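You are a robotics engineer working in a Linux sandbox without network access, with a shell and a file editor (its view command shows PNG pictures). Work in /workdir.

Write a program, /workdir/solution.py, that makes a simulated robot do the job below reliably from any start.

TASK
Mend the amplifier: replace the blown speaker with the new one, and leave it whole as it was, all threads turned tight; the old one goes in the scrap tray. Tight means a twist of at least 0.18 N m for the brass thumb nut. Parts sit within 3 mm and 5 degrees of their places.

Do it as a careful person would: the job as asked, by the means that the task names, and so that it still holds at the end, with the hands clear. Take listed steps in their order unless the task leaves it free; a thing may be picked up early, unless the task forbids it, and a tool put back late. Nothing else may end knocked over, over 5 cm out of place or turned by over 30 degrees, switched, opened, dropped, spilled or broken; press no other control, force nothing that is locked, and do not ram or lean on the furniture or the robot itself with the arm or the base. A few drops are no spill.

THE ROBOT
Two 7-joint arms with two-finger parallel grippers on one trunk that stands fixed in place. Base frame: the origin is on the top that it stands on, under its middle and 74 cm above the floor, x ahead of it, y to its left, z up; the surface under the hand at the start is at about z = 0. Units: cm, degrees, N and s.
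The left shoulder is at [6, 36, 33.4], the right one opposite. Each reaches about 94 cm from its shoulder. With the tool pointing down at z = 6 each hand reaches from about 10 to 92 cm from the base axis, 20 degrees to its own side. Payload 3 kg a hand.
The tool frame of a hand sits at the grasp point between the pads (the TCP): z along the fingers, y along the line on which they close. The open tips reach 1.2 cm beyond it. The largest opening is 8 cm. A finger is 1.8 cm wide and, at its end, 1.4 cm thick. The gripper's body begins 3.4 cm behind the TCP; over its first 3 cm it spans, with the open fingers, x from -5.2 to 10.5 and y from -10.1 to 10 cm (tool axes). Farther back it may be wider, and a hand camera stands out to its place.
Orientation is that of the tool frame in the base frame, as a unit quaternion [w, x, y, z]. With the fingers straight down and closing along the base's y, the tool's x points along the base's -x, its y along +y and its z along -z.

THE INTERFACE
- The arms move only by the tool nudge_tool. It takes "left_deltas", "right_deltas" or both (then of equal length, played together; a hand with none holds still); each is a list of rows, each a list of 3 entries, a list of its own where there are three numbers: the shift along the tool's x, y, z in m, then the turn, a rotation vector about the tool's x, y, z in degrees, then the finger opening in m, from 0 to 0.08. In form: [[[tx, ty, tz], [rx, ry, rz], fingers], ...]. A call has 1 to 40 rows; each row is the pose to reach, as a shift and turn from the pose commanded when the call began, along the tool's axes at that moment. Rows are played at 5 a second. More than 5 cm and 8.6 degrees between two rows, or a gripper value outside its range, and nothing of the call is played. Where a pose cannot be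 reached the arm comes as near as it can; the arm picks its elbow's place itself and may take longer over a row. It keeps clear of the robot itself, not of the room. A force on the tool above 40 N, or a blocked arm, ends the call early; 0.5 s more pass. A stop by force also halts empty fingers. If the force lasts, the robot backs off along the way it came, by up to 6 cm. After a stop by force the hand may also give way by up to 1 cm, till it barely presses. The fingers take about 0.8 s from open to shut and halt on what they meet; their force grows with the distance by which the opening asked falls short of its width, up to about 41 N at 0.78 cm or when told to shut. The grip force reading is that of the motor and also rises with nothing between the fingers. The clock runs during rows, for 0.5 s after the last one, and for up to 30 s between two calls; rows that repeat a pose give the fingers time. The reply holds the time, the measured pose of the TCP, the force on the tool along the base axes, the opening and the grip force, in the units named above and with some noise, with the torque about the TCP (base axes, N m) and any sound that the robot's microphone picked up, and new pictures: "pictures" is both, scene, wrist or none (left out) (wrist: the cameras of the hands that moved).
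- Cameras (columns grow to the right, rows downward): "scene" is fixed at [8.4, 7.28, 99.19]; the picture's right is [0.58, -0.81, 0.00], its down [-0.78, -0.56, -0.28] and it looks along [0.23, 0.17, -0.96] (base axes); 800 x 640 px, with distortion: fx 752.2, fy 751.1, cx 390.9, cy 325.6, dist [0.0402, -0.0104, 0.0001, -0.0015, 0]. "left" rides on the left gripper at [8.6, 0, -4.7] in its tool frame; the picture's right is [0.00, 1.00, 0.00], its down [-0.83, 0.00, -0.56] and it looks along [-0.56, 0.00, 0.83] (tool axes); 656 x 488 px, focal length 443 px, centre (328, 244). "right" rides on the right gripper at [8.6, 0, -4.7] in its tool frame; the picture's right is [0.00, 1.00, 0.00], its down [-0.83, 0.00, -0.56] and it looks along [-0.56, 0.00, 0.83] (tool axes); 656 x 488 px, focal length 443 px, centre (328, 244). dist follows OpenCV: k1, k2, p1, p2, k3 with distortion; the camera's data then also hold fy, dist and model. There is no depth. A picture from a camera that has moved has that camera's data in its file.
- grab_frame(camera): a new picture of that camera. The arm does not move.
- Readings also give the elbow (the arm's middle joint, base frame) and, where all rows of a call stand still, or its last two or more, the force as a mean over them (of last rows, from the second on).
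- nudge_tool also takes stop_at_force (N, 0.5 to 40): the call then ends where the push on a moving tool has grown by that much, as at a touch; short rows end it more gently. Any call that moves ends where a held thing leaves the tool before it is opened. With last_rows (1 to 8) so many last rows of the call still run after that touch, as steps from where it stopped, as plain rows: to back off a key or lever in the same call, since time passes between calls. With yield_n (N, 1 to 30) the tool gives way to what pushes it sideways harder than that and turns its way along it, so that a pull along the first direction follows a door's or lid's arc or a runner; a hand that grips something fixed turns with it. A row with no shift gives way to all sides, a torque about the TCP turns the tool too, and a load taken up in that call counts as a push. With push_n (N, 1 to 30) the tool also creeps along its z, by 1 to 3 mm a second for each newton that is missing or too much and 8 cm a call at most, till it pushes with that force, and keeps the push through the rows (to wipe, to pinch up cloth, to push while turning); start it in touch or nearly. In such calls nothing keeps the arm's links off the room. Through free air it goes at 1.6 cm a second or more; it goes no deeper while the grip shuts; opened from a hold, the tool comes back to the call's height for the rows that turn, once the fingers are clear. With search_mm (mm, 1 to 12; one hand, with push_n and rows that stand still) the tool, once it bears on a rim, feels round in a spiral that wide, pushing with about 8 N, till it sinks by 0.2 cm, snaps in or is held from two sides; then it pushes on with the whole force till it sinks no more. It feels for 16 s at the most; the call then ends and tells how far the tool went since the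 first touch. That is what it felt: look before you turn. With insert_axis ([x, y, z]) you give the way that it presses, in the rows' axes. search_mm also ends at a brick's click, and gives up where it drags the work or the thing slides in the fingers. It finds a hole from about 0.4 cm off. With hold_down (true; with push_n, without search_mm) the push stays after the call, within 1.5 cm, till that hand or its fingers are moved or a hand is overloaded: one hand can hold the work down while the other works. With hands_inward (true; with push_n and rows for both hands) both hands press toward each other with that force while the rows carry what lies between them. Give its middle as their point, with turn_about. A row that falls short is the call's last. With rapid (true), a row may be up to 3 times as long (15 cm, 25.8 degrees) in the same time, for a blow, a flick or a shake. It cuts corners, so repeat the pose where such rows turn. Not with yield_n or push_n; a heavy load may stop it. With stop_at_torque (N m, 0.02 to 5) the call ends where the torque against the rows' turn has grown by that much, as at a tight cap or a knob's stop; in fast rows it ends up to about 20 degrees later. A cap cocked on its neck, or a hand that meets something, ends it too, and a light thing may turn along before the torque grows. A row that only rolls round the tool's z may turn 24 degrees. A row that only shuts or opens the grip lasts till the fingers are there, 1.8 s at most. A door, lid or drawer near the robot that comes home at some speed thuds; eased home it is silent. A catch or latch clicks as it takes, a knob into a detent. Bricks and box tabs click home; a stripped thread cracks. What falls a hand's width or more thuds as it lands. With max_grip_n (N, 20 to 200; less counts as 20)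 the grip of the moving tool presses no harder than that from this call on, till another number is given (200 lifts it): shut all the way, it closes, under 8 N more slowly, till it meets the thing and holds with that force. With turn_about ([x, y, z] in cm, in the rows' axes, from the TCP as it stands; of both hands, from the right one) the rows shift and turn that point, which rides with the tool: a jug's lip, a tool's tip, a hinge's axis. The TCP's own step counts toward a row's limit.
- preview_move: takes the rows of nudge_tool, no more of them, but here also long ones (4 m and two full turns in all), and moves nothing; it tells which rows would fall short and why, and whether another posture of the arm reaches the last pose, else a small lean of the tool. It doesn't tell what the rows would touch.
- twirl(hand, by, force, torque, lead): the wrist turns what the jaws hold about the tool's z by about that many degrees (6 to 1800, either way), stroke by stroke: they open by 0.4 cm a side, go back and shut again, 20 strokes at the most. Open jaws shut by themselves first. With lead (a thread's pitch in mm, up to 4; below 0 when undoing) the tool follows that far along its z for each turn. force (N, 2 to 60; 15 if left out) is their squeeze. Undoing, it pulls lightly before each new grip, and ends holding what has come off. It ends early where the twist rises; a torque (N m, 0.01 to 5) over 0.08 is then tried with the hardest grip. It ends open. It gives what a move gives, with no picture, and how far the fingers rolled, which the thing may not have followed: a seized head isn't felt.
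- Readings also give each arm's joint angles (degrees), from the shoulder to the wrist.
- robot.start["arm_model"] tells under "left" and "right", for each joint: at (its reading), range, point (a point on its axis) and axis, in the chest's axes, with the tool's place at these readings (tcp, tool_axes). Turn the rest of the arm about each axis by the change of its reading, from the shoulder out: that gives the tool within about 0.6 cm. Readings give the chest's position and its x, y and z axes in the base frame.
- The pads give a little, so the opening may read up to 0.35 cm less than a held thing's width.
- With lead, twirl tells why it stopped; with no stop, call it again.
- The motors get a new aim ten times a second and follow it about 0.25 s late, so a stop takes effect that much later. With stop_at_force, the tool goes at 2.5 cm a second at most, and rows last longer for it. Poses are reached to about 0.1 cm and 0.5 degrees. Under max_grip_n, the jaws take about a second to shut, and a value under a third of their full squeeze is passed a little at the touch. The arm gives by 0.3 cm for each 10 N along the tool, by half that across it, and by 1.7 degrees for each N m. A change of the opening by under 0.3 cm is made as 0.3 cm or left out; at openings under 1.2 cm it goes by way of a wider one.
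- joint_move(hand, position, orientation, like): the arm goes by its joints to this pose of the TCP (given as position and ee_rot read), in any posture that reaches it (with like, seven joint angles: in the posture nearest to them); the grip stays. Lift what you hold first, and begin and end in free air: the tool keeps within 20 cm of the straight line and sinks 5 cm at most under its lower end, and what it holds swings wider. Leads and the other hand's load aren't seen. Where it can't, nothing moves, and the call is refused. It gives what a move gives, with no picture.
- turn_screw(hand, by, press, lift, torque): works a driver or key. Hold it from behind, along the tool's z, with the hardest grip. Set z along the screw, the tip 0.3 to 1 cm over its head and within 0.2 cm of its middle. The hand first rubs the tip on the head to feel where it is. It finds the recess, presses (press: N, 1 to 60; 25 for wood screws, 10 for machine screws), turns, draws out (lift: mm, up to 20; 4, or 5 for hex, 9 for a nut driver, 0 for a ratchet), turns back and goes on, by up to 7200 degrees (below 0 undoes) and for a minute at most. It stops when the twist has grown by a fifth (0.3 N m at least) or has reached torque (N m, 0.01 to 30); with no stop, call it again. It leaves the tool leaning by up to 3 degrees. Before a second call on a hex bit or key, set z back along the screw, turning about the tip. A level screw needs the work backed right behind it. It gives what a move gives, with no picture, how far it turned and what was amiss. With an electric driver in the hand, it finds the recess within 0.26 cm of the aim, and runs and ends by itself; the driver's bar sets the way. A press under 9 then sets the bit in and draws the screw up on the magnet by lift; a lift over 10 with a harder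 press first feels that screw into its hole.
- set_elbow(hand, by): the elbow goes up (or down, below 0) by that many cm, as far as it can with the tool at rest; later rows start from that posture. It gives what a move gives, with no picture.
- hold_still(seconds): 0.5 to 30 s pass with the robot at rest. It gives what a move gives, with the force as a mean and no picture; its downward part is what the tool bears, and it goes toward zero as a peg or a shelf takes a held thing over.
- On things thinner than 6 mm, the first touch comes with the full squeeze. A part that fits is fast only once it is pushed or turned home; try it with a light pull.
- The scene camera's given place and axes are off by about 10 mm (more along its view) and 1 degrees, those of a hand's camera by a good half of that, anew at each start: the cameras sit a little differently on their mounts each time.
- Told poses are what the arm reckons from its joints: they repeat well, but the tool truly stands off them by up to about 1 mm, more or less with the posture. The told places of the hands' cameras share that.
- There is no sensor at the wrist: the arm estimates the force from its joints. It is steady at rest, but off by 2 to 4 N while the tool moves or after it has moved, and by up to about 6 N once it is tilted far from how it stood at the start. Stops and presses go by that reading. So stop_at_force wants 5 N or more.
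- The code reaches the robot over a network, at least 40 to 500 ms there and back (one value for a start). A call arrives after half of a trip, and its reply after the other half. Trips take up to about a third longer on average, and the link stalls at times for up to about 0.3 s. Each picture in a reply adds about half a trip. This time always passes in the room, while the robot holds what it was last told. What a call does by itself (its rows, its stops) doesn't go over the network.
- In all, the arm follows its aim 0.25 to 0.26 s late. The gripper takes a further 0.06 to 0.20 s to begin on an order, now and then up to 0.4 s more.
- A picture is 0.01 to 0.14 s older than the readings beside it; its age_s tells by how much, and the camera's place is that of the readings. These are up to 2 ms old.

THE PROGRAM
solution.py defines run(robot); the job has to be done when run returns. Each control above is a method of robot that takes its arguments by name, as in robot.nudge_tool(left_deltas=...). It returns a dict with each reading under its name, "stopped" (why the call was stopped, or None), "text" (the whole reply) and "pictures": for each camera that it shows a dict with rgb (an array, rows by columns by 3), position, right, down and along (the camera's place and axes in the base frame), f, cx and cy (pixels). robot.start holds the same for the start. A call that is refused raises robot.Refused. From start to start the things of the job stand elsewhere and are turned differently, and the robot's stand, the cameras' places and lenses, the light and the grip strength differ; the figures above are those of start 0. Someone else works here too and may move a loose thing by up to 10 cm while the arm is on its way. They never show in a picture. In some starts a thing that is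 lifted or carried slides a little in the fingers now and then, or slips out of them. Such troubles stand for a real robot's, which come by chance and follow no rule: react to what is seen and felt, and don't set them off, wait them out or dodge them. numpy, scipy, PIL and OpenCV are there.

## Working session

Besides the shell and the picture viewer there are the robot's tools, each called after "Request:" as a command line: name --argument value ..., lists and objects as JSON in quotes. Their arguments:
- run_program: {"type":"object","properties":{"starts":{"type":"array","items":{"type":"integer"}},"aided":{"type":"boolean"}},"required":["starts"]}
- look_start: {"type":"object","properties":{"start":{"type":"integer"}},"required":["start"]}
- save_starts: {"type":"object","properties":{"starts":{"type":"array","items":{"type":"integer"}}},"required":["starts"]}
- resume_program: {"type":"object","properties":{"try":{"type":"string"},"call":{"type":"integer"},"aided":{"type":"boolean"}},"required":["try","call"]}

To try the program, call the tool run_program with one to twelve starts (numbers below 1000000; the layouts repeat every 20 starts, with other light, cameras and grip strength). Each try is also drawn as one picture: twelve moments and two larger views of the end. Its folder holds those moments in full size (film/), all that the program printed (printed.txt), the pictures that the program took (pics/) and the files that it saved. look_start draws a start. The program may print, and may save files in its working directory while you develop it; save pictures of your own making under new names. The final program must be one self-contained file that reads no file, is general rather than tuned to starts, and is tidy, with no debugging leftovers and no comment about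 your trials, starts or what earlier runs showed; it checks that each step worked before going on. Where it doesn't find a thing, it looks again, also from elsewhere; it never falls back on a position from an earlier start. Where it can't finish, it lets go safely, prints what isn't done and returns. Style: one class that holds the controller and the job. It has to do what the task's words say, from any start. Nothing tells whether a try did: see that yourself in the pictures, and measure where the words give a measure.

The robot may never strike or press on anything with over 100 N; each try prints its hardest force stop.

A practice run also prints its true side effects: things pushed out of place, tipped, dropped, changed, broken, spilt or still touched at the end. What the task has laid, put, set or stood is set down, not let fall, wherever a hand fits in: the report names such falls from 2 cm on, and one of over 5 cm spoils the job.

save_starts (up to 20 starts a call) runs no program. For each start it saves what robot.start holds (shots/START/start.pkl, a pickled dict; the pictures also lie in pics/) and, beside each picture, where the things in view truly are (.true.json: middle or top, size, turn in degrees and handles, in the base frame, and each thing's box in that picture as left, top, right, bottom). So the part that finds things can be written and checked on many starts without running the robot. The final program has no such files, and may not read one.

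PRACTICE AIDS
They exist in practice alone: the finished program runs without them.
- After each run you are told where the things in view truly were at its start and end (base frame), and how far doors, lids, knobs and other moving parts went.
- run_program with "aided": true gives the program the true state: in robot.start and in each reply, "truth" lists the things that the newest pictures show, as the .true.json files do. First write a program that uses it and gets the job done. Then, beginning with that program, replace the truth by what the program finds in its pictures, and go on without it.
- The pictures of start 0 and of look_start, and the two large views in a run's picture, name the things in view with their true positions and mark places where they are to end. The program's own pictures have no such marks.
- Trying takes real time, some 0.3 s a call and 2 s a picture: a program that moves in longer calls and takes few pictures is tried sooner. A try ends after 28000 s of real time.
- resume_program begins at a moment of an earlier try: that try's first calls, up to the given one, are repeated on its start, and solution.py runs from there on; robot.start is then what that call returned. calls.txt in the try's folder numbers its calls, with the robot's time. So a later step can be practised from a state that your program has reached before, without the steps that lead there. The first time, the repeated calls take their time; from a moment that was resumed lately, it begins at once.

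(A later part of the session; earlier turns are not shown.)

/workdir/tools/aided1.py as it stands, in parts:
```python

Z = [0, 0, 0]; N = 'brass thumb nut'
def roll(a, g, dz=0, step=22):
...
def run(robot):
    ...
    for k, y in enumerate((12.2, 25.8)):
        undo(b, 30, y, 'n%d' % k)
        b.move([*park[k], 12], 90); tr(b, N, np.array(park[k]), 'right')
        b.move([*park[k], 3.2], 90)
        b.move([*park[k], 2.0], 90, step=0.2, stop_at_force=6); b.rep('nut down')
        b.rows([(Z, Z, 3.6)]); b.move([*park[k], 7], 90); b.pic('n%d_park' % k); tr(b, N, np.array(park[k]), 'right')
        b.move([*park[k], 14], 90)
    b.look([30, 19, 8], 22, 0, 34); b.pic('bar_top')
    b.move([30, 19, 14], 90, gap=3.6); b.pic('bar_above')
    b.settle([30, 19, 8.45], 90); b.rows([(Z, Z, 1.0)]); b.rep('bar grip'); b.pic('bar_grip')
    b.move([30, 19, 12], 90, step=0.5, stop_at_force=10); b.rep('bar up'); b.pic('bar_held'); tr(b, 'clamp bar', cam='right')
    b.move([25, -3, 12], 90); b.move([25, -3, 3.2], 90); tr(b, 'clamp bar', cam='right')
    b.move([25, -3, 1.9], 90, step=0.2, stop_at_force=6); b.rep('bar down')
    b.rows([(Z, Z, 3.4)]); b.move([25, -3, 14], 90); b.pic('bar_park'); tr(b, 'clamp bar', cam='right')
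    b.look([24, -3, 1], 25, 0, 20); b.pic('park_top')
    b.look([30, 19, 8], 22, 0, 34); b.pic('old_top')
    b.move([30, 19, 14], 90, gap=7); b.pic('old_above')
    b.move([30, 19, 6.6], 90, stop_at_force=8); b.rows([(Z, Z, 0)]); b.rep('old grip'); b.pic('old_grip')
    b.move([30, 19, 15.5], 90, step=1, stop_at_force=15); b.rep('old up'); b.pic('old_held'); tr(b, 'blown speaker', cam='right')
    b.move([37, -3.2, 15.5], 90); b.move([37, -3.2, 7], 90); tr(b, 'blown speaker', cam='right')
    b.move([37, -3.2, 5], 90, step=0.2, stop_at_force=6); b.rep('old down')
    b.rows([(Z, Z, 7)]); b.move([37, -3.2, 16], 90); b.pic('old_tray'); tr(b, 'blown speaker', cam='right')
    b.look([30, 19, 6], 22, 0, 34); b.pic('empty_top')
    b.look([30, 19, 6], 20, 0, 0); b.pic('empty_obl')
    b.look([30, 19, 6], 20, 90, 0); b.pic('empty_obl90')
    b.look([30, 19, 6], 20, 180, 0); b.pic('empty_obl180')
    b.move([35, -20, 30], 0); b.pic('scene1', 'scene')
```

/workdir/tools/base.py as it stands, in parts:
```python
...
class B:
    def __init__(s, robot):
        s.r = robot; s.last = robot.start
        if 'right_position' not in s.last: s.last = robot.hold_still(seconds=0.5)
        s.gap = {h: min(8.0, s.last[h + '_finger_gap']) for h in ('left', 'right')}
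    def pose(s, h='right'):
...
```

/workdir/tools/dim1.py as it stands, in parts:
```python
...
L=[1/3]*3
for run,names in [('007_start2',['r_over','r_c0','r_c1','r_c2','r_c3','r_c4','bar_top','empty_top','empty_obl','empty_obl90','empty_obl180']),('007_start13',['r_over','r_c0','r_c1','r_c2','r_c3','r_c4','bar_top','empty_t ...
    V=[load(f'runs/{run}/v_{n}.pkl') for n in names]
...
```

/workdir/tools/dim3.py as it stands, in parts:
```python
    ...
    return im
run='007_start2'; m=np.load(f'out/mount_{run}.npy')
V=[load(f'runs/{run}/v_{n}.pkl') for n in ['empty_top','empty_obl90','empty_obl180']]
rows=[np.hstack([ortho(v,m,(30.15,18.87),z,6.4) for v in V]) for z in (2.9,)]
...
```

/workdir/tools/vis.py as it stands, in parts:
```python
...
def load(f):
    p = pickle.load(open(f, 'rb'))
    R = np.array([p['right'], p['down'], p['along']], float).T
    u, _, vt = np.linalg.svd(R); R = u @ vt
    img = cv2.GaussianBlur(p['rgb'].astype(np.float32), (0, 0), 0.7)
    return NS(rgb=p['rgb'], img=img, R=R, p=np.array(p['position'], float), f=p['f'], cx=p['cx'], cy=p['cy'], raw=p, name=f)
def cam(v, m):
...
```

```bash
mkdir -p /workdir/dev; cd /workdir; cat > main.py <<'EOF'
"""Replaces the blown speaker of the amplifier with the new one.

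Things are found by fitting their outlines to the edges in the hand cameras' pictures.
Lengths are in cm and angles in degrees; a pose is a 4 x 4 matrix in the base frame.
"""
from types import SimpleNamespace

import cv2
import numpy as np
from scipy.optimize import least_squares
from scipy.spatial.transform import Rotation

# How the colour changes across an edge, from a thing's inside to its outside.
BRIGHTER, DARKER, ANY = (1 / 3, 1 / 3, 1 / 3), (-1 / 3, -1 / 3, -1 / 3), (0, 0, 0)
BLUER, REDDER, GREENER = (-1, 0, 1), (1, 0, -1), (-1, 1, 0)

# The amplifier, measured from the middle of the speaker's seat at the level of the work board.
FLOOR, BAR_LEVEL, NUT_LEVEL, THREAD_START, STUD_TOP = 1.2, 6.2, 7.1, 7.7, 8.1
STUD_Y, PITCH = 6.8, 0.1
TRAY_FLOOR = 0.4

# The hand, in the tool frame.
CAMERA_AT, CAMERA_LEAN = np.array([8.6, 0, -4.7]), 34.2
TIP, PALM, FLANGE = 1.2, 3.4, 20.7
STROKE, ROLL_RANGE = 270, 150
UP = np.array([0.0, 0.0, 1.0])


class AmplifierRepair:
    """Controls the two arms and does the job."""

    def __init__(self, robot):
        self.robot = robot
        self.reading = robot.start
        self.hand = 'right'
        self.opening = {hand: min(8.0, robot.start[hand + '_finger_gap']) for hand in ('left', 'right')}
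        self.mount = {}
        self.held = None
        self.grip = None
        self.make_things()

    # ------------------------------------------------------------------ geometry

    @staticmethod
    def frame(x=0.0, y=0.0, z=0.0, rx=0.0, ry=0.0, rz=0.0):
        pose = np.eye(4)
        pose[:3, :3] = Rotation.from_rotvec([rx, ry, rz], degrees=True).as_matrix()
        pose[:3, 3] = x, y, z
        return pose

    @staticmethod
    def apply(pose, points):
        return np.asarray(points) @ pose[:3, :3].T + pose[:3, 3]

    @staticmethod
    def heading(pose):
        return np.degrees(np.arctan2(-pose[0, 1], pose[1, 1]))

    @staticmethod
    def tilt(pose):
        return np.degrees(np.arccos(min(1.0, abs(pose[2, 2]))))

    @staticmethod
    def wrap(angle, period=360):
        return (angle + period / 2) % period - period / 2

    def upright(self, pose):
        return self.frame(*pose[:3, 3], rz=self.heading(pose))

    def downward(self, position, yaw, lean=0.0):
        """The tool's pose with the fingers down, leaning toward the side away from the camera."""
        return self.frame(*position, rz=yaw) @ self.frame(ry=180 + lean)

    # ------------------------------------------------------------------ outlines
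    # A row of an outline: x, y, top, foot, outward normal (2), slope, colour change (3).
    # Where a side faces the camera, its edge is seen at the foot, otherwise at the top.

    @staticmethod
    def circle(radius, top, foot, change, y=0.0, count=36):
        angles = np.linspace(0, 2 * np.pi, count, endpoint=False)
        return np.array([[radius * c, y + radius * s, top, foot, c, s, 0, *change]
                         for c, s in zip(np.cos(angles), np.sin(angles))])

    @staticmethod
    def line(start, end, change, count, depth=0.0):
        """A straight edge whose outside lies to the right."""
        dx, dy, dz = np.subtract(end, start) / np.hypot(end[0] - start[0], end[1] - start[1])
        return np.array([[x, y, z, z - depth, dy, -dx, dz, *change]
                         for x, y, z in np.linspace(start, end, count)])

    def box(self, near, far, half, top, foot, change, corner, spacing):
        sides = [((far, corner - half), (far, half - corner)), ((far - corner, half), (near + corner, half)),
                 ((near, half - corner), (near, corner - half)), ((near + corner, -half), (far - corner, -half))]
        return np.vstack([self.line((*a, top), (*b, top), change,
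                                    max(5, int(np.hypot(*np.subtract(a, b)) / spacing)), top - foot)
                          for a, b in sides])

    @staticmethod
    def turned(outline, angle):
        turn = Rotation.from_euler('z', angle, degrees=True).as_matrix()[:2, :2]
        return np.c_[outline[:, :2] @ turn.T, outline[:, 2:4], outline[:, 4:6] @ turn.T, outline[:, 6:]]

    def make_things(self):
        """Describes each thing: its outline, a coarser one to search with, and how it is gripped."""
        def thing(name, outline, sketch, step, period, **grasp):
            return SimpleNamespace(name=name, outline=outline, sketch=sketch, step=step, period=period,
                                   pose=None, **grasp)

        bar = self.box(-1.1, 1.1, 8.17, 0.85, 0.05, REDDER, 0.5, 0.5)
        holes = [self.circle(0.315, 0.9, 0.9, ANY, y, 16) for y in (-STUD_Y, STUD_Y)]
        self.bar = thing('clamp bar', np.vstack([bar, *holes]), bar[::2], 0.5, 180,
                         rise=1.4, width=2.13, open=3.6, squeeze=1.0)

        nut = self.circle(1.3, 1.17, 0.03, BLUER, count=48)
        self.nuts = [thing('thumb nut', np.vstack([nut, self.circle(0.31, 1.2, 1.2, ANY, count=16)]), nut[::2],
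                           0.25, 0, rise=1.45, width=2.4, open=3.6, squeeze=1.5, stud=y)
                     for y in (-STUD_Y, STUD_Y)]

        rim = self.box(-5.9, 9.9, 10.4, 6.6, 6.6, BRIGHTER, 0.5, 0.5)
        walls = self.box(-7, 11, 11.5, 6.3, 0.5, GREENER, 1.2, 1.5)
        self.cabinet = thing('cabinet', rim, np.vstack([rim[::3], walls]), 0.7, 360)
        self.fitted_bar = bar[::2] + [0, 0, BAR_LEVEL, BAR_LEVEL, 0, 0, 0, 0, 0, 0]
        self.studs = {y: self.circle(0.3, STUD_TOP - 0.08, NUT_LEVEL, BLUER, y, 32) for y in (-STUD_Y, STUD_Y)}

        tray = self.box(-8, 8, 8, 2.1, 0.4, GREENER, 1.5, 0.8)
        self.tray = thing('scrap tray', tray, tray[::2], 0.8, 90)

        cap = self.circle(2.475, 4.97, 4.97, DARKER)
        ring = self.circle(4.56, 0.45, 0.45, BRIGHTER, count=72)
        window = np.vstack([ring[4:9], self.line((4.3, 0.81, 0.9), (3.0, 0.81, 2.15), DARKER, 5),
                            self.turned(self.line((3.0, -0.81, 2.15), (4.3, -0.81, 0.9), DARKER, 5), 60)])
        windows = np.vstack([self.turned(window, 60 * k) for k in range(6)])
        speaker = np.vstack([cap, windows, self.circle(5.15, 0.45, 0.0, ANY)[2:-1]])
        self.old, self.new = (thing(name, speaker, np.vstack([cap[::2], windows[::2]]), 0.4, 60,
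                                    rise=4.45, width=5.4, open=7.4, squeeze=0.0)
                              for name in ('blown speaker', 'new speaker'))
        block = self.box(3.8, 5.4, 1.31, 1.2, 1.2, DARKER, 0.15, 0.2)
        self.terminal = block[(block[:, 0] < 4.6) & (abs(block[:, 1]) > 0.85)]

    # ------------------------------------------------------------------ vision

    def view_of(self, picture, tool, gap):
        axes = np.array([picture['right'], picture['down'], picture['along']], float).T
        told = np.eye(4)
        told[:3, :3], told[:3, 3] = Rotation.from_matrix(axes).as_matrix(), picture['position']
        image = cv2.GaussianBlur(picture['rgb'].astype(np.float32), (0, 0), 0.7)
        return SimpleNamespace(image=image, log=np.log(cv2.GaussianBlur(image, (0, 0), 1.0) + 15), told=told,
                               camera=told @ self.frame(*self.mount.get(self.hand, np.zeros(6))),
                               f=picture['f'], centre=np.array([picture['cx'], picture['cy']]),
                               tool=tool, gap=gap)

    @staticmethod
    def project(view, points, camera=None):
        camera = view.camera if camera is None else camera
        local = (points - camera[:3, 3]) @ camera[:3, :3]
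        return local[..., :2] / np.maximum(local[..., 2:], 0.5) * view.f + view.centre

    @staticmethod
    def sample(image, pixels):
        """The nearest pixels' values, and which of them lie in the picture."""
        index = np.floor(pixels).astype(int)
        kept = np.clip(index, 2, np.array(image.shape[1::-1]) - 3)
        return image[kept[..., 1], kept[..., 0]], (kept == index).all(-1)

    def unhidden(self, view, thing):
        """The part of the picture where neither the fingers nor another held thing is in the way."""
        solids = [self.apply(view.tool, [(x, side * (view.gap / 2 + y), z) for x in (-1, 1)
                                         for y, z in ((0, TIP), (1.5, TIP), (0, -PALM), (3.2, -PALM))])
                  for side in (-1, 1)]
        if self.held is not None and self.held is not thing:
            rows = self.held.outline
            solids.append(self.apply(view.tool @ self.grip, np.vstack([rows[:, [0, 1, 2]], rows[:, [0, 1, 3]]])))
        mask = np.ones(view.image.shape[:2], np.uint8)
        for solid in solids:
            cv2.fillConvexPoly(mask, cv2.convexHull(self.project(view, solid).astype(np.int32)), 0)
        return cv2.erode(mask, np.ones((11, 11), np.uint8))

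    def edge_points(self, view, outline, pose):
        """The outline's points as this view sees them, in the thing's own frame."""
        eye = self.apply(np.linalg.inv(pose), view.camera[:3, 3])
        facing = ((eye[:2] - outline[:, :2]) * outline[:, 4:6]).sum(1) > 0
        return np.c_[outline[:, :2], np.where(facing, outline[:, 3], outline[:, 2])]

    def scores(self, view, mask, outline, pose, shifts, probe):
        """How well the colour changes across the outline agree with the picture, for each shift."""
        normals = outline[:, 4:6] @ pose[:3, :2].T
        tops = self.apply(pose, outline[:, :3]) + shifts[:, None]
        facing = ((view.camera[:3, 3] - tops) * normals).sum(-1) > 0
        points = tops + (facing * (outline[:, 3] - outline[:, 2]))[..., None] * pose[:3, 2]
        outer, inner = (self.project(view, points + side * probe * normals) for side in (1, -1))
        change = ((self.sample(view.log, outer)[0] - self.sample(view.log, inner)[0]) * outline[:, 7:]).sum(-1)
        free, inside = self.sample(mask, (outer + inner) / 2)
        seen = inside & (free > 0)
        return (np.tanh(change / 0.3) * seen).sum(1) / np.maximum(seen.sum(1), 0.7 * len(outline))

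    def search(self, view, thing, pose, span, turn, step, count=1):
        """The best poses on a level grid round the given one, within span cm and turn degrees."""
        mask = self.unhidden(view, thing)
        grid = step * np.arange(-int(span / step), int(span / step) + 1)
        shifts = np.array([(x, y, 0) for x in grid for y in grid])
        if span > 3:
            shifts = shifts[self.sample(mask, self.project(view, pose[:3, 3] + shifts))[1]]
        if not len(shifts):
            return []
        turn = min(turn, thing.period / 2)
        notch = np.degrees(1.3 * step / np.hypot(*thing.sketch[:, :2].T).max())
        angles = np.linspace(-turn, turn, 2 * int(np.ceil(turn / notch)) + 1)
        table = np.array([self.scores(view, mask, thing.sketch, pose @ self.frame(rz=angle), shifts, 0.7 * step)
                          for angle in angles])
        found = []
        for _ in range(count):
            i, j = np.unravel_index(table.argmax(), table.shape)
            found.append(self.frame(*shifts[j]) @ pose @ self.frame(rz=angles[i]))
            table[:, np.linalg.norm(shifts - shifts[j], axis=1) < 2] = -1
        return found

    def edges(self, view, mask, outline, pose, reach):
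        """Looks for each outline point's edge up to reach pixels to either side of it."""
        local = self.edge_points(view, outline, pose)
        pixels = self.project(view, self.apply(pose, local))
        along = np.c_[-outline[:, 5], outline[:, 4], outline[:, 6]]
        tangents = self.project(view, self.apply(pose, local + 0.01 * along)) - pixels
        tangents /= np.linalg.norm(tangents, axis=1, keepdims=True) + 1e-9
        normals = np.c_[-tangents[:, 1], tangents[:, 0]]
        steps = np.arange(-reach - 1.5, reach + 1.6, 0.5)
        profile = 0
        for side in (-1.5, 0, 1.5):
            at = (pixels + side * tangents - 0.5)[:, None] + steps[:, None] * normals[:, None]
            profile = profile + cv2.remap(view.image, at.astype(np.float32), None, cv2.INTER_LINEAR,
                                          borderMode=cv2.BORDER_REPLICATE) / 3
        slope = profile[:, 2:] - profile[:, :-2]
        strength = np.where(outline[:, 7:].any(1, keepdims=True), (slope * outline[:, None, 7:]).sum(-1),
                            np.linalg.norm(slope, axis=-1) / 1.7)
        peak = strength[:, 1:-1].argmax(1) + 1
        before, top, after = (strength[np.arange(len(peak)), peak + k] for k in (-1, 0, 1))
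        shift = steps[peak + 1] + 0.25 * (before - after) / np.minimum(before - 2 * top + after, -1e-6)
        free, inside = self.sample(mask, pixels)
        seen = inside & (free > 0)
        hit = seen & (top > 2.5) & (top >= before) & (top >= after)
        return SimpleNamespace(view=view, points=local[hit], pixels=(pixels + shift[:, None] * normals)[hit],
                               normals=normals[hit], seen=seen.sum())

    def misses(self, edges, pose, camera=None):
        pixels = self.project(edges.view, self.apply(pose, edges.points), camera)
        return ((pixels - edges.pixels) * edges.normals).sum(1)

    @staticmethod
    def soften(misses, scale):
        """Residuals in which stray edges count little."""
        return np.sign(misses) * np.sqrt(np.log1p((misses / scale) ** 2))

    def fit(self, view, thing, pose, slack, sigma, outline=None):
        """Refines a pose that is within slack cm; sigma tells how freely each of its six values may change."""
        outline = thing.outline if outline is None else outline
        mask = self.unhidden(view, thing)
        distance = np.median(np.linalg.norm(self.apply(pose, outline[:, :3]) - view.camera[:3, 3], axis=1))
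        pixel = distance / view.f
        change = np.zeros(6)
        for reach in np.round(np.geomspace(max(3.0, slack / pixel), 2.0, 4)):
            edges = self.edges(view, mask, outline, pose @ self.frame(*change), reach)
            scale = max(0.8, reach / 4)
            change = least_squares(
                lambda c: np.r_[0.5 * self.soften(self.misses(edges, pose @ self.frame(*c)), scale), c / sigma],
                change, x_scale=sigma, max_nfev=12).x
        pose = pose @ self.frame(*change)
        close = (abs(self.misses(edges, pose)) < 1.0 + 0.015 / pixel).sum()
        return SimpleNamespace(pose=pose, edges=edges, share=close / max(edges.seen, 0.3 * len(outline)))
EOF
cat > dev/t1.py <<'EOF'
import sys, pickle, time; sys.path.insert(0,'/workdir')
import numpy as np, cv2
from types import SimpleNamespace as NS
from scipy.spatial.transform import Rotation as Rot
import main
np.set_printoptions(precision=2,suppress=True,linewidth=200)
def job(run=None):
    J=main.AmplifierRepair(NS(start=pickle.load(open('/workdir/shots/0/start.pkl','rb'))))
    if run: J.mount['right']=np.load(f'/workdir/out/mount_{run}.npy')
    return J
def view(J,run,n):
    p=pickle.load(open(f'/workdir/runs/{run}/v_{n}.pkl','rb')); q=p['q']
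    T=np.eye(4); T[:3,:3]=Rot.from_quat([*q[1:],q[0]]).as_matrix(); T[:3,3]=p['tcp']
    v=J.view_of(p,T,p.get('gap',8)); v.truth=p.get('truth'); return v
def show(J,T):
    e=Rot.from_matrix(T[:3,:3]).as_euler('xyz',degrees=True)
    return '%s %s'%(T[:3,3],e.round(1))
def draw(J,v,fits,thing=None,sc=1):
    im=np.clip(v.image,0,255).astype(np.uint8)
    if thing is not None: im[J.unhidden(v,thing)==0]//=2
    im=cv2.resize(im,None,fx=sc,fy=sc,interpolation=cv2.INTER_CUBIC)
    for o,T in fits:
        for u in J.project(v,J.apply(T,J.edge_points(v,o,T)))*sc-0.5:
            if abs(u).max()<1e4: cv2.circle(im,(int(u[0]*16),int(u[1]*16)),20,(255,0,255),-1,cv2.LINE_AA,4)
    return im
def sheet(ims,cols,f='/workdir/out/a.jpg',sc=0.8):
    ims=[cv2.resize(i,None,fx=sc,fy=sc,interpolation=cv2.INTER_AREA) for i in ims]
    while len(ims)%cols: ims.append(0*ims[0])
    cv2.imwrite(f,np.vstack([np.hstack(ims[i:i+cols]) for i in range(0,len(ims),cols)])[...,::-1],[1,92])
if __name__=='__main__':
  ims=[]
  for run in ['007_start2','007_start13']:
    J=job(run); S=np.array([1,1,.15,.3,.3,5])
    v=view(J,run,'r_over'); t=time.time()
    c=NS(**vars(J.cabinet)); c.sketch=np.vstack([c.sketch,J.fitted_bar])
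    T=J.search(v,c,J.frame(33,18,0.9,rz=40),12,180,c.step)[0]; f=J.fit(v,c,T,0.6,S); print('cab',show(J,T),show(J,f.pose),f.share,time.time()-t)
    C=f.pose; t=time.time()
    T=J.search(v,J.tray,J.frame(33,18,0.9,rz=40),35,180,J.tray.step)[0]; g=J.fit(v,J.tray,T,0.6,S); print('tray',show(J,T),show(J,g.pose),g.share,time.time()-t)
    t=time.time()
    T=J.search(v,J.new,J.frame(33,18,0.9,rz=40),35,180,J.new.step)[0]; h=J.fit(v,J.new,T,0.4,S); print('new',show(J,T),show(J,h.pose),h.share,time.time()-t)
    ims.append(draw(J,v,[(c.outline,f.pose),(J.tray.outline,g.pose),(J.new.outline,h.pose)],c))
    for n in ['r_c0','r_c1','r_c2','r_c3','r_c4','n0_above','n0_at','n1_above','bar_top','bar_above','old_top','old_above','empty_top','empty_obl','empty_obl90','empty_obl180']:
        v=view(J,run,n); f=J.fit(v,J.cabinet,C,0.25,np.array([.3,.3,.15,.3,.3,1])); print(n,show(J,f.pose),round(f.share,2),f.edges.seen)
        if n in('r_c2','old_above'): ims.append(draw(J,v,[(J.cabinet.outline,f.pose)],J.cabinet))
  sheet(ims,3)
EOF
python dev/t1.py
```

```text
cab [30.2 18.7  0.9] [0.  0.  2.6] [30.13 18.88  0.65] [ 0.   0.1 -0.3] 1.0 6.232334136962891
tray [37.  -3.6  0.9] [0.  0.  0.6] [37.   -3.27  0.91] [ 0.1 -0.  -0.2] 1.0 1.1160709857940674
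new [33.8 49.6  0.9] [ 0.  0. 10.] [33.58 49.71  0.81] [ 0.1 -0.  10.6] 0.6598639455782312 5.818907737731934
r_c0 [30.19 18.86  0.71] [ 0.   0.1 -0.3] 1.0 136
r_c1 [30.23 18.88  0.75] [ 0.1  0.2 -0.2] 1.0 136
r_c2 [30.18 18.91  0.7 ] [-0.2  0.1 -0.2] 1.0 136
r_c3 [30.13 18.87  0.7 ] [-0.1 -0.1 -0.3] 1.0 136
r_c4 [30.12 18.77  0.7 ] [ 0.  -0.  -0.2] 1.0 136
n0_above [30.25 18.81  0.82] [ 0.2  0.1 -0.1] 1.0 64
n0_at [30.13 18.88  0.65] [ 0.   0.1 -0.3] 0.0 28
n1_above [30.22 18.76  0.73] [ 0.1 -0.  -0.4] 1.0 60
bar_top [30.14 18.89  0.78] [ 0.   0.1 -0.5] 0.94 108
bar_above [30.12 18.98  0.83] [-0.1  0.1 -0.4] 0.91 57
old_top [30.14 18.87  0.79] [ 0.   0.1 -0.5] 0.93 109
old_above [30.15 18.99  0.8 ] [ 0.   0.2 -0.3] 0.59 69
empty_top [30.13 18.89  0.78] [ 0.   0.1 -0.5] 0.75 110
empty_obl [30.17 18.89  0.81] [ 0.1  0.2 -0.4] 0.99 120
empty_obl90 [30.12 18.96  0.81] [-0.2  0.2 -0.4] 0.7 97
empty_obl180 [30.04 18.93  0.83] [-0.2 -0.1 -0.4] 0.77 115
cab [30.2 19.4  0.9] [ 0.   0.  -0.8] [29.93 19.12  0.9 ] [-0.   0.   0.2] 1.0 5.2521140575408936
tray [37.  -2.8  0.9] [0.  0.  0.6] [36.95 -3.07  0.99] [-0.   0.   0.3] 1.0 1.2352468967437744
new [25.8 40.4  0.9] [ 0.  0. 58.] [25.78 40.58  0.92] [ 0.1 -0.  54.3] 0.710691823899371 7.063085079193115
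r_c0 [30.01 19.15  0.95] [0.  0.2 0.2] 1.0 136
r_c1 [29.97 19.1   0.95] [-0.1  0.4  0.1] 1.0 136
r_c2 [29.97 19.13  0.92] [-0.1 -0.   0.1] 1.0 136
r_c3 [29.94 19.12  0.92] [ 0.2 -0.1  0.2] 1.0 136
r_c4 [29.94 19.13  0.93] [0.4 0.2 0.1] 1.0 136
n0_above [30.11 19.06  0.93] [0.  0.2 0.1] 1.0 64
n0_at [29.93 19.04  0.92] [-0.   0.1  0.4] 0.27 31
n1_above [30.03 19.03  0.96] [-0.3  0.2 -0.5] 1.0 68
bar_top [29.91 19.1   1.01] [-0.   0.2 -0.1] 1.0 108
bar_above [29.82 19.05  1.1 ] [-0.1 -0.1 -0.3] 1.0 58
old_top [29.92 19.13  0.92] [-0.   0.2  0. ] 0.94 108
old_above [29.87 19.13  0.96] [ 0.1 -0.   0.1] 0.64 64
empty_top [29.92 19.11  0.94] [-0.   0.2  0. ] 0.78 109
empty_obl [29.84 19.05  0.94] [-0.1  0.5 -0.2] 0.99 113
empty_obl90 [29.84 19.07  0.98] [-0.  -0.1 -0.1] 0.7 94
empty_obl180 [29.8  19.09  0.99] [ 0.1 -0.2 -0.2] 0.71 90
```

View /workdir/out/a.jpg

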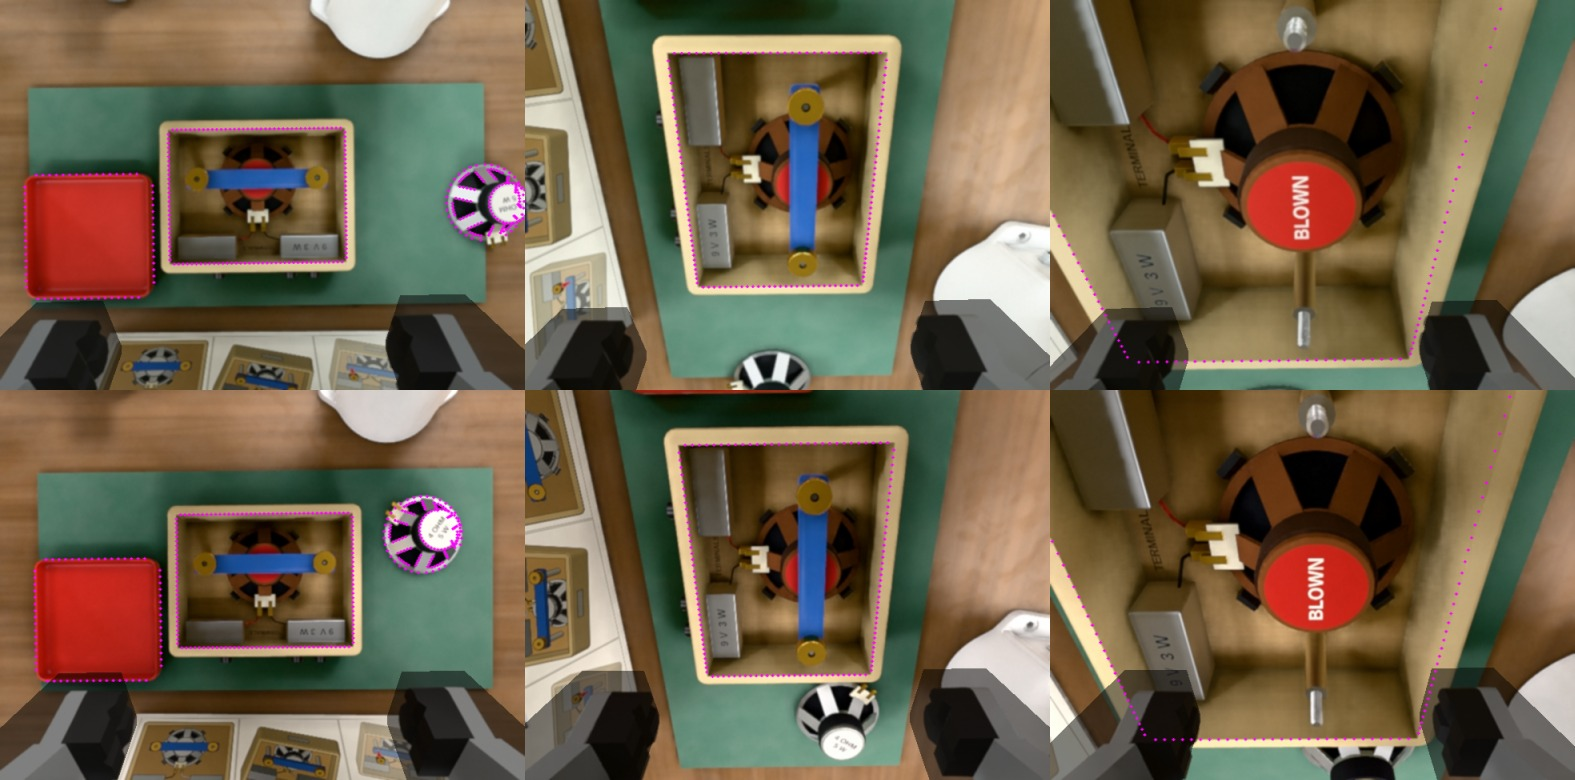

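```bash
cd /workdir; python - <<'EOF'
s=open('main.py').read()
a=s.index("    # ------------------------------------------------------------------ outlines")
b=s.index("    # ------------------------------------------------------------------ vision")
s=s[:a]+'''    # ------------------------------------------------------------------ outlines
    # A row of an outline: x, y, top, foot, outward normal (2), slope, edge radius, colour change (3).
    # Where a side faces the camera, its edge is seen at the foot, otherwise at the top.

    @staticmethod
    def circle(radius, top, foot, change, count, y=0.0, rounded=0.0):
        angles = np.linspace(0, 2 * np.pi, count, endpoint=False)
        return np.array([[radius * c, y + radius * s, top, foot, c, s, 0, rounded, *change]
                         for c, s in zip(np.cos(angles), np.sin(angles))])

    @staticmethod
    def line(start, end, change, count, depth=0.0, rounded=0.0):
        """A straight edge whose outside lies to the right."""
        dx, dy, dz = np.subtract(end, start) / np.hypot(end[0] - start[0], end[1] - start[1])
        return np.array([[x, y, z, z - depth, dy, -dx, dz, rounded, *change]
                         for x, y, z in np.linspace(start, end, count)])

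    def box(self, near, far, half, top, foot, change, corner, spacing, rounded=0.0):
        sides = [((far, corner - half), (far, half - corner)), ((far - corner, half), (near + corner, half)),
                 ((near, half - corner), (near, corner - half)), ((near + corner, -half), (far - corner, -half))]
        return np.vstack([self.line((*a, top), (*b, top), change, max(5, int(np.hypot(*np.subtract(a, b)) / spacing)),
                                    top - foot, rounded) for a, b in sides])

    @staticmethod
    def moved(outline, angle=0.0, lift=0.0):
        turn = Rotation.from_euler('z', angle, degrees=True).as_matrix()[:2, :2]
        return np.c_[outline[:, :2] @ turn.T, outline[:, 2:4] + lift, outline[:, 4:6] @ turn.T, outline[:, 6:]]

    def make_things(self):
        """Describes each thing: its outline, a coarser one to search with, and how it is gripped."""
        def thing(name, outline, sketch, step, period, magnet=False, **grasp):
            return SimpleNamespace(name=name, outline=outline, sketch=sketch, step=step, period=period,
                                   magnet=magnet, pose=None, **grasp)

        bar = self.box(-1.1, 1.1, 8.17, 0.9, 0, REDDER, 0.5, 0.5, 0.15)
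        holes = [self.circle(0.315, 0.9, 0.9, ANY, 16, y) for y in (-STUD_Y, STUD_Y)]
        self.bar = thing('clamp bar', np.vstack([bar, *holes]), bar[::2], 0.5, 180,
                         rise=1.4, width=2.13, open=3.6, squeeze=1.0)

        nut = self.circle(1.3, 1.2, 0, BLUER, 48, rounded=0.1)
        self.nuts = [thing('thumb nut', np.vstack([nut, self.circle(0.31, 1.2, 1.2, ANY, 16)]), nut[::2], 0.25, 0,
                           rise=1.45, width=2.4, open=3.6, squeeze=1.5, stud=y) for y in (-STUD_Y, STUD_Y)]
        self.studs = {y: self.circle(0.3, STUD_TOP, NUT_LEVEL, BLUER, 32, y) for y in (-STUD_Y, STUD_Y)}

        rim = self.box(-5.9, 9.9, 10.4, 6.6, 6.6, BRIGHTER, 0.5, 0.5)
        walls = self.box(-7, 11, 11.5, 6.6, 0.0, GREENER, 1.2, 1.0, 0.6)
        self.cabinet = thing('cabinet', rim, np.vstack([rim[::4], walls[::2]]), 0.7, 360)
        self.walls = walls

        tray = self.box(-8, 8, 8, 2.2, 0, GREENER, 1.5, 0.8, 0.3)
        self.tray = thing('scrap tray', tray, tray[::2], 0.8, 90)

        cap = self.circle(2.475, 5, 5, DARKER, 36)
        window = np.vstack([self.circle(4.56, 0.45, 0.45, BRIGHTER, 72)[4:9],
                            self.line((4.3, 0.81, 0.98), (3.0, 0.81, 2.23), DARKER, 5),
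                            self.moved(self.line((3.0, -0.81, 2.23), (4.3, -0.81, 0.98), DARKER, 5), 60)])
        windows = np.vstack([self.moved(window, 60 * k) for k in range(6)])
        speaker = np.vstack([cap, windows, self.circle(5.15, 0.45, 0, ANY, 36)[2:-1]])
        self.old, self.new = (thing(name, speaker, np.vstack([cap[::2], windows[::2]]), 0.4, 60, magnet=True,
                                    rise=4.45, width=5.4, open=7.4, squeeze=0.0)
                              for name in ('blown speaker', 'new speaker'))
        block = self.box(3.8, 5.4, 1.31, 1.2, 1.2, DARKER, 0.15, 0.2)
        self.terminal = block[(block[:, 0] < 4.6) & (abs(block[:, 1]) > 0.85)]

'''+s[b:]
a=s.index("    def edge_points"); b=s.index("    def scores")
s=s[:a]+'''    def edge_points(self, view, thing, outline, pose):
        """The outline's points as this view sees them, in the thing's frame, and which a magnet doesn't hide."""
        eye = self.apply(np.linalg.inv(pose), view.camera[:3, 3])
        normals, radius = outline[:, 4:6], outline[:, 7]
        slant = np.arctan2(((eye[:2] - outline[:, :2]) * normals).sum(1), eye[2] - outline[:, 2])
        heights = np.where(slant > 0, outline[:, 3] + radius, outline[:, 2] - radius) - radius * np.sin(slant)
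        points = np.c_[outline[:, :2] - normals * (radius * (1 - np.cos(slant)))[:, None], heights]
        clear = np.ones(len(points), bool)
        for level in (3.0, 3.9, 4.8) if thing.magnet else ():
            passing = points + (eye - points) * ((level - heights) / (eye[2] - heights))[:, None]
            clear &= (heights > level) | (np.hypot(passing[:, 0], passing[:, 1]) > 2.85)
        return points, clear

'''+s[b:]
s=s.replace("* outline[:, 7:]).sum(-1)\n        free","* outline[:, 8:]).sum(-1)\n        free")
s=s.replace("outline[:, 7:].any(1, keepdims=True), (slope * outline[:, None, 7:])","outline[:, 8:].any(1, keepdims=True), (slope * outline[:, None, 8:])")
s=s.replace("def edges(self, view, mask, outline, pose, reach):","def edges(self, view, mask, thing, outline, pose, reach):")
s=s.replace("local = self.edge_points(view, outline, pose)","local, clear = self.edge_points(view, thing, outline, pose)")
s=s.replace("        seen = inside & (free > 0)\n        hit","        seen = clear & inside & (free > 0)\n        hit")
s=s.replace("self.edges(view, mask, outline,","self.edges(view, mask, thing, outline,")
open('main.py','w').write(s)
s=open('dev/t1.py').read()
s=s[:s.index("if __name__")]
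s=s.replace("for o,T in fits:\n        for u in J.project(v,J.apply(T,J.edge_points(v,o,T)))*sc-0.5:","for th,T,*o in fits:\n        P,cl=J.edge_points(v,th,o[0] if o else th.outline,T)\n        for u in J.project(v,J.apply(T,P[cl]))*sc-0.5:")
open('dev/lib.py','w').write(s)
EOF
cat > dev/t2.py <<'EOF'
from lib import *
from scipy.optimize import least_squares
from main import *
# dims: outer walls, relative to the rim fit in each view
for run in ['007_start2','007_start13']:
    J=job(run); C=J.frame(30.15,18.88,0.75) if run[-1]=='2' else J.frame(29.95,19.1,0.93)
    V=[]
    for n in ['r_c0','r_c1','r_c2','r_c3','r_c4','n0_above','n1_above','bar_top','bar_above','old_top','empty_obl']:
        v=view(J,run,n); V.append((v,J.fit(v,J.cabinet,C,0.25,np.array([.3,.3,.15,.3,.3,1])).pose))
    def dims(make,x0,thing,pose=lambda T:T,V=V):
        x=np.array(x0,float)
        for reach in (6,4,3,2):
            E=[]
            for v,T in V:
                o=make(x); e=J.edges(v,J.unhidden(v,thing),thing,o,pose(T),reach); P,_=J.edge_points(v,thing,o,pose(T))
                idx=[np.abs(P-p).sum(1).argmin() for p in e.points]; E.append((e,idx))
            def res(x,raw=False):
                r=[]
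                for (v,T),(e,idx) in zip(V,E):
                    e.points=J.edge_points(v,thing,make(x),pose(T))[0][idx]; r.append(J.misses(e,pose(T)))
                r=np.concatenate(r); return r if raw else J.soften(r,max(.8,reach/4))
            x=least_squares(res,x,max_nfev=15).x
        r=res(x,True); print(x.round(3),len(r),np.percentile(abs(r),[50,80,95]))
    np.set_printoptions(precision=3)
    def walls(x):
        o=J.box(-7,11,11.5,6.6,0,GREENER,1.2,1.0,x[2]); o[:,:2]+=o[:,4:6]*x[0]; o[:,3]=x[1]; return o
    dims(walls,[0,0.2,0.6],J.cabinet)
    def bar(x):
        o=J.box(-1.1,1.1,8.17,0.9,0,REDDER,0.5,0.5,x[2]); o=o[abs(o[:,1])<5]; o[:,:2]+=o[:,4:6]*x[0]; o[:,0]+=x[3]; return J.moved(o,0,x[1])
    dims(bar,[0,6.2,0.15,0],J.bar,V=V[:9])
    for y in (-6.8,6.8):
        def nut(x):
            o=J.circle(x[0],1.2,0,BLUER,48,x[3],0.1); o[:,0]+=x[2]; return J.moved(o,0,x[1])
        dims(nut,[1.3,7.1,0,y],J.bar,V=V[:6])
        def nut(x):
            o=J.circle(x[0],1.2,1.2,ANY,24,x[3]); o[:,0]+=x[2]; return J.moved(o,0,x[1])
        dims(nut,[0.31,7.1,0,y],J.bar,V=V[:6])
EOF
cd dev; python t2.py
```

```text
[0.085 0.038 0.498] 518 [0.253 0.537 0.889]
[0.021 6.223 0.071 0.006] 319 [0.318 0.596 0.973]
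[ 1.286  7.149 -0.014 -6.813] 274 [0.304 0.677 1.185]
[ 0.308  7.082  0.002 -6.812] 144 [0.16  0.299 0.484]
[ 1.276  7.147 -0.018  6.826] 232 [0.352 0.8   1.254]
[ 0.186  6.869 -0.002  6.829] 120 [0.208 0.377 1.376]
[ 0.082 -0.047  0.502] 526 [0.242 0.494 0.892]
[0.011 6.264 0.059 0.001] 319 [0.267 0.537 0.986]
[ 1.282  7.172 -0.007 -6.797] 280 [0.364 0.745 1.603]
[ 0.306  7.106  0.013 -6.798] 143 [0.292 0.533 1.21 ]
[ 1.279  7.16  -0.021  6.815] 231 [0.345 0.67  1.751]
[0.176 7.194 0.052 6.746] 110 [0.445 1.771 2.496]
```

```bash
cd /workdir; python - <<'EOF'
s=open('main.py').read()
s=s.replace("""        walls = self.box(-7, 11, 11.5, 6.6, 0.0, GREENER, 1.2, 1.0, 0.6)
        self.cabinet = thing('cabinet', rim, np.vstack([rim[::4], walls[::2]]), 0.7, 360)
        self.walls = walls
""","""        walls = self.box(-7.085, 11.085, 11.585, 6.6, 0, GREENER, 1.2, 0.9, 0.5)
        self.cabinet = thing('cabinet', np.vstack([rim, walls]), np.vstack([rim[::5], walls[::3]]), 0.8, 360)
""")
s=s.replace("self.box(-1.1, 1.1, 8.17, 0.9, 0, REDDER, 0.5, 0.5, 0.15)","self.box(-1.11, 1.11, 8.17, 0.9, 0, REDDER, 0.5, 0.5, 0.07)")
s=s.replace("self.circle(1.3, 1.2, 0, BLUER, 48, rounded=0.1)","self.circle(1.285, 1.2, 0, BLUER, 48, rounded=0.08)")
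open('main.py','w').write(s)
EOF
cat > dev/t3.py <<'EOF'
from lib import *
from main import *
ims=[]
for run in ['007_start2','007_start13']:
    J=job(run); C=J.frame(30.15,18.88,0.75) if run[-1]=='2' else J.frame(29.95,19.1,0.93)
    for n,part,y in [('n0_off',J.nuts[0],-6.8),('n0_held',J.nuts[0],-6.8),('n1_off',J.nuts[1],6.8),('n1_held',J.nuts[1],6.8),('bar_grip',J.bar,0),('bar_held',J.bar,0),('old_grip',J.old,0),('old_held',J.old,0)]:
        v=view(J,run,n); J.held=part
        T=J.frame(*(v.tool[:3,3]-[0,0,part.rise]),rz=0)
        T0=J.search(v,part,T,0.8,4,0.12)[0]
        f=J.fit(v,part,T0,0.2,np.array([.3,.3,.2,1.5,1.5,2])); J.grip=np.linalg.inv(v.tool)@f.pose
        c=J.fit(v,J.cabinet,C,0.25,np.array([.2,.2,.12,.25,.25,.5]))
        fits=[(part,f.pose),(J.cabinet,c.pose)]
        print(n,'grip',J.grip[:3,3],'share %.2f/%d'%(f.share,f.edges.seen),'| cab',show(J,c.pose),'%.2f/%d'%(c.share,c.edges.seen),'| rel',show(J,J.frame(0,-y,0)@np.linalg.inv(c.pose)@f.pose))
        if n[0]=='n' and 'held' in n:
            s=J.fit(v,J.cabinet,c.pose,0.15,np.array([.2,.2,.01,.01,.01,.01]),J.studs[y]); print('    stud',(np.linalg.inv(c.pose)@s.pose)[:3,3],s.share); fits.append((J.cabinet,s.pose,J.studs[y]))
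        if 'held' in n: ims.append(draw(J,v,fits))
sheet(ims,4,sc=0.72)
EOF
cd dev; python t3.py
```

```text
n0_off grip [-0.26  0.02  1.49] share 1.00/40 | cab [30.05 18.79  0.84] [-0.  -0.1 -0.2] 0.29/29 | rel [-0.14 -0.09  8.04] [-0.5  0.2  0.2]
n0_held grip [-0.13 -0.22  1.42] share 1.00/41 | cab [30.17 18.98  0.76] [-0.1  0.  -0.4] 0.95/87 | rel [0.06 0.11 9.76] [-0.1  0.2  0.4]
    stud [ 0.03 -0.1  -0.  ] 0.9375
n1_off grip [-0.23  0.03  1.53] share 0.74/47 | cab [29.92 18.77  0.76] [-0.1 -0.1 -0.5] 0.76/54 | rel [-0.   -0.02  8.05] [-0.3 -0.1  0.5]
n1_held grip [-0.2  -0.21  1.61] share 1.00/49 | cab [30.11 19.01  0.75] [-0.   0.1 -0.5] 0.79/52 | rel [-0.03  0.21  9.65] [ 0.2 -0.2  0.5]
    stud [ 0.03 -0.07 -0.  ] 0.8125
bar_grip grip [ 0.39 -0.18  1.48] share 0.61/41 | cab [30.11 18.88  0.76] [-0.1 -0.  -0.3] 0.17/19 | rel [ 0.14 -0.29  6.27] [-0.1 -0.1 -0.1]
bar_held grip [-0.12 -0.21  1.51] share 0.70/46 | cab [30.14 18.88  0.8 ] [-0.1 -0.1 -0.4] 0.79/59 | rel [0.07 0.26 9.63] [-0.5 -0.2 -0. ]
old_grip grip [-0.11 -0.2   4.31] share 0.37/82 | cab [30.06 18.88  0.79] [-0.  0. -0.] 0.02/1 | rel [0.09 0.16 1.44] [-0.3  0.2  1.6]
old_held grip [-0.07 -0.19  4.52] share 0.55/87 | cab [30.15 18.88  0.8 ] [-0.  -0.1 -0.2] 0.59/50 | rel [ 0.01  0.17 10.19] [0.4 0.1 0.1]
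n0_off grip [-0.1   0.    1.27] share 0.98/45 | cab [29.88 18.93  1.04] [ 0.  -0.   0.1] 0.32/33 | rel [ 0.09 -0.03  8.05] [-0.6  0.3 -0.1]
n0_held grip [-0.14  0.2   1.27] share 0.98/46 | cab [29.87 19.12  1.01] [-0.  -0.2 -0.3] 0.91/99 | rel [-0.    0.03  9.72] [-0.3 -0.1  0.3]
    stud [-0.02 -0.11 -0.  ] 1.0
n1_off grip [-0.21  0.01  1.26] share 0.87/45 | cab [29.94 18.89  1.06] [ 0.3  0.  -0.1] 0.74/54 | rel [ 0.01 -0.06  8.  ] [-0.4  0.4  0.1]
n1_held grip [-0.3   0.23  1.4 ] share 1.00/47 | cab [29.82 19.08  1.09] [ 0.  -0.2 -0.3] 0.82/54 | rel [0.04 0.26 9.55] [-0.5  0.4  0.3]
    stud [ 0.   -0.11 -0.  ] 1.0
bar_grip grip [0.26 0.19 1.21] share 0.70/44 | cab [29.74 19.1   1.  ] [-0.1 -0.  -0.3] 0.22/20 | rel [ 0.03 -0.34  6.23] [-0.4  0.1  0.1]
bar_held grip [0.16 0.21 1.27] share 0.74/42 | cab [29.83 19.1   1.09] [-0.1 -0.1 -0.3] 0.87/67 | rel [ 0.04 -0.31  9.67] [-0.1  0.5  0.6]
old_grip grip [-0.19  0.16  4.38] share 0.57/79 | cab [29.95 19.1   0.93] [0. 0. 0.] 0.00/2 | rel [-0.21  0.01  1.25] [ 3.3 -0.5  0.9]
old_held grip [-0.13  0.15  4.36] share 0.61/80 | cab [29.83 19.1   0.98] [-0.  -0.1 -0.2] 0.69/55 | rel [ 0.02  0.08 10.15] [ 0.9 -0.4  0. ]
```

View /workdir/out/a.jpg

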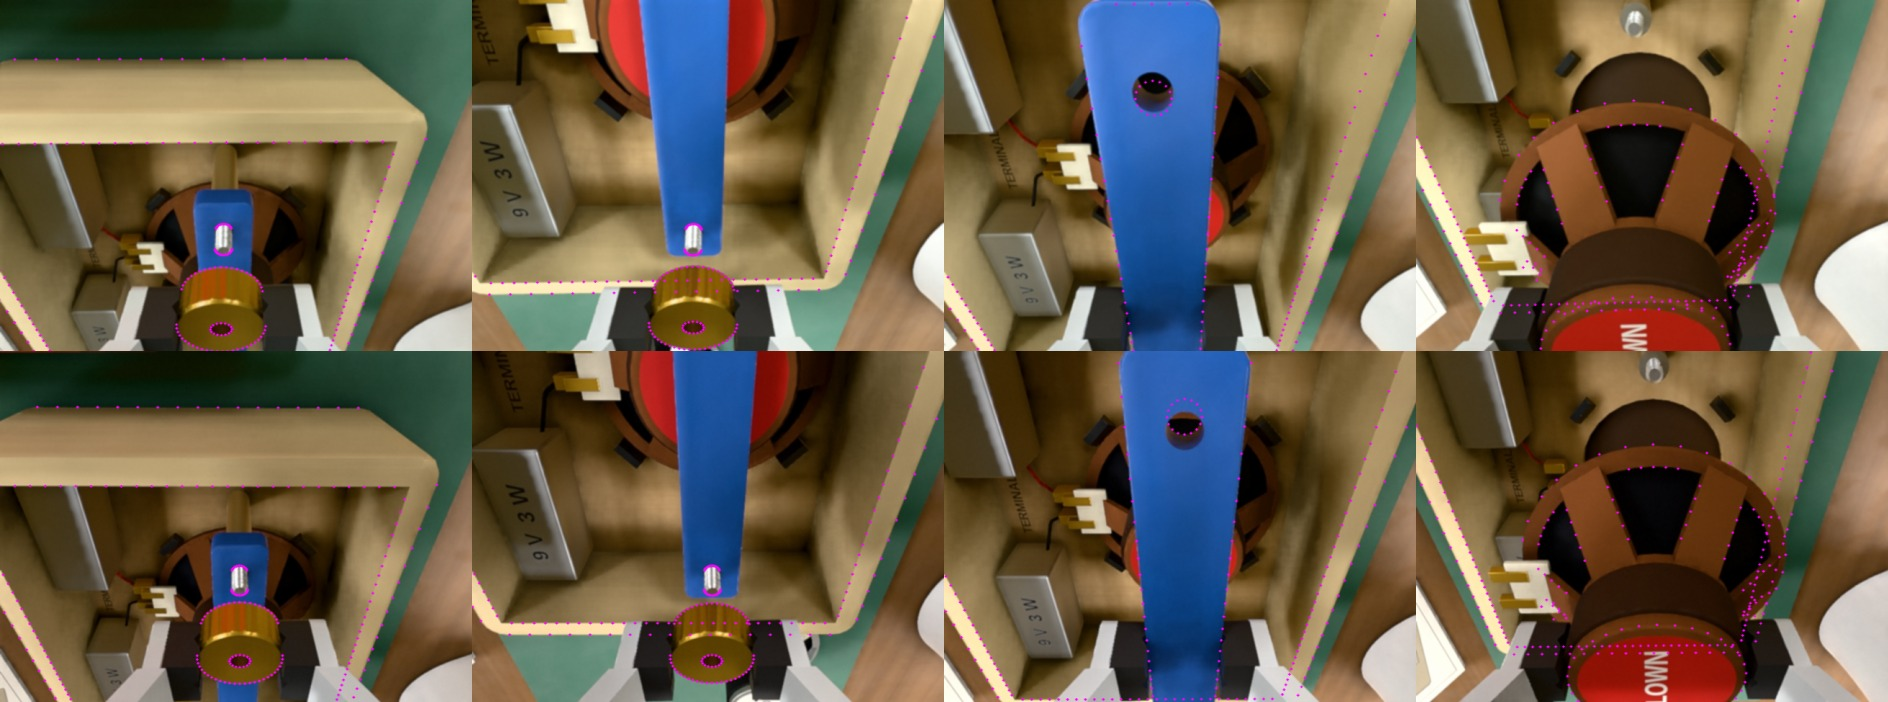

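```bash
cd /workdir/dev; cat > t4.py <<'EOF'
from lib import *
ims=[]
for run in ['007_start2','007_start13']:
    J=job(run); print(J.mount)
    for n in ['n0_at','n0_off','n0_held','n1_off','n1_held','bar_grip','old_held']:
        v=view(J,run,n); print(n,show(J,np.linalg.inv(v.tool)@v.told),v.gap)
        if n[0]=='n' and 'at' not in n: ims.append(draw(J,v,[])[288:,178:478])
sheet(ims,4,sc=1.3)
EOF
python t4.py
```

```text
{'right': array([ 0.34,  0.06, -0.12,  0.1 ,  0.44,  0.97])}
n0_at [ 8.48 -0.06 -4.67] [-34.2  -0.1  90. ] 3.42
n0_off [ 8.53  0.11 -4.68] [-34.3  -0.   90. ] 2.34
n0_held [ 8.64 -0.1  -4.74] [-34.3  -0.1  90.1] 2.34
n1_off [ 8.54  0.11 -4.68] [-34.3   0.   90. ] 2.34
n1_held [ 8.64 -0.09 -4.66] [-34.3  -0.   90.1] 2.34
bar_grip [ 8.61 -0.08 -4.67] [-34.2  -0.1  90. ] 2.13
old_held [ 8.62 -0.09 -4.7 ] [-34.2   0.   90. ] 5.4
{'right': array([ 0.05,  0.47, -0.71,  0.11, -0.22,  0.36])}
n0_at [ 8.69 -0.01 -4.71] [-34.3  -0.1  90.1] 3.44
n0_off [ 8.58 -0.13 -4.7 ] [-34.2   0.1  89.9] 2.36
n0_held [ 8.55  0.09 -4.7 ] [-34.3  -0.   89.9] 2.36
n1_off [ 8.59 -0.1  -4.68] [-34.2   0.   90. ] 2.36
n1_held [ 8.57  0.13 -4.72] [-34.3  -0.1  90. ] 2.36
bar_grip [ 8.55  0.06 -4.7 ] [-34.3   0.   89.9] 2.14
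old_held [ 8.58  0.1  -4.71] [-34.3  -0.   90. ] 5.39
```

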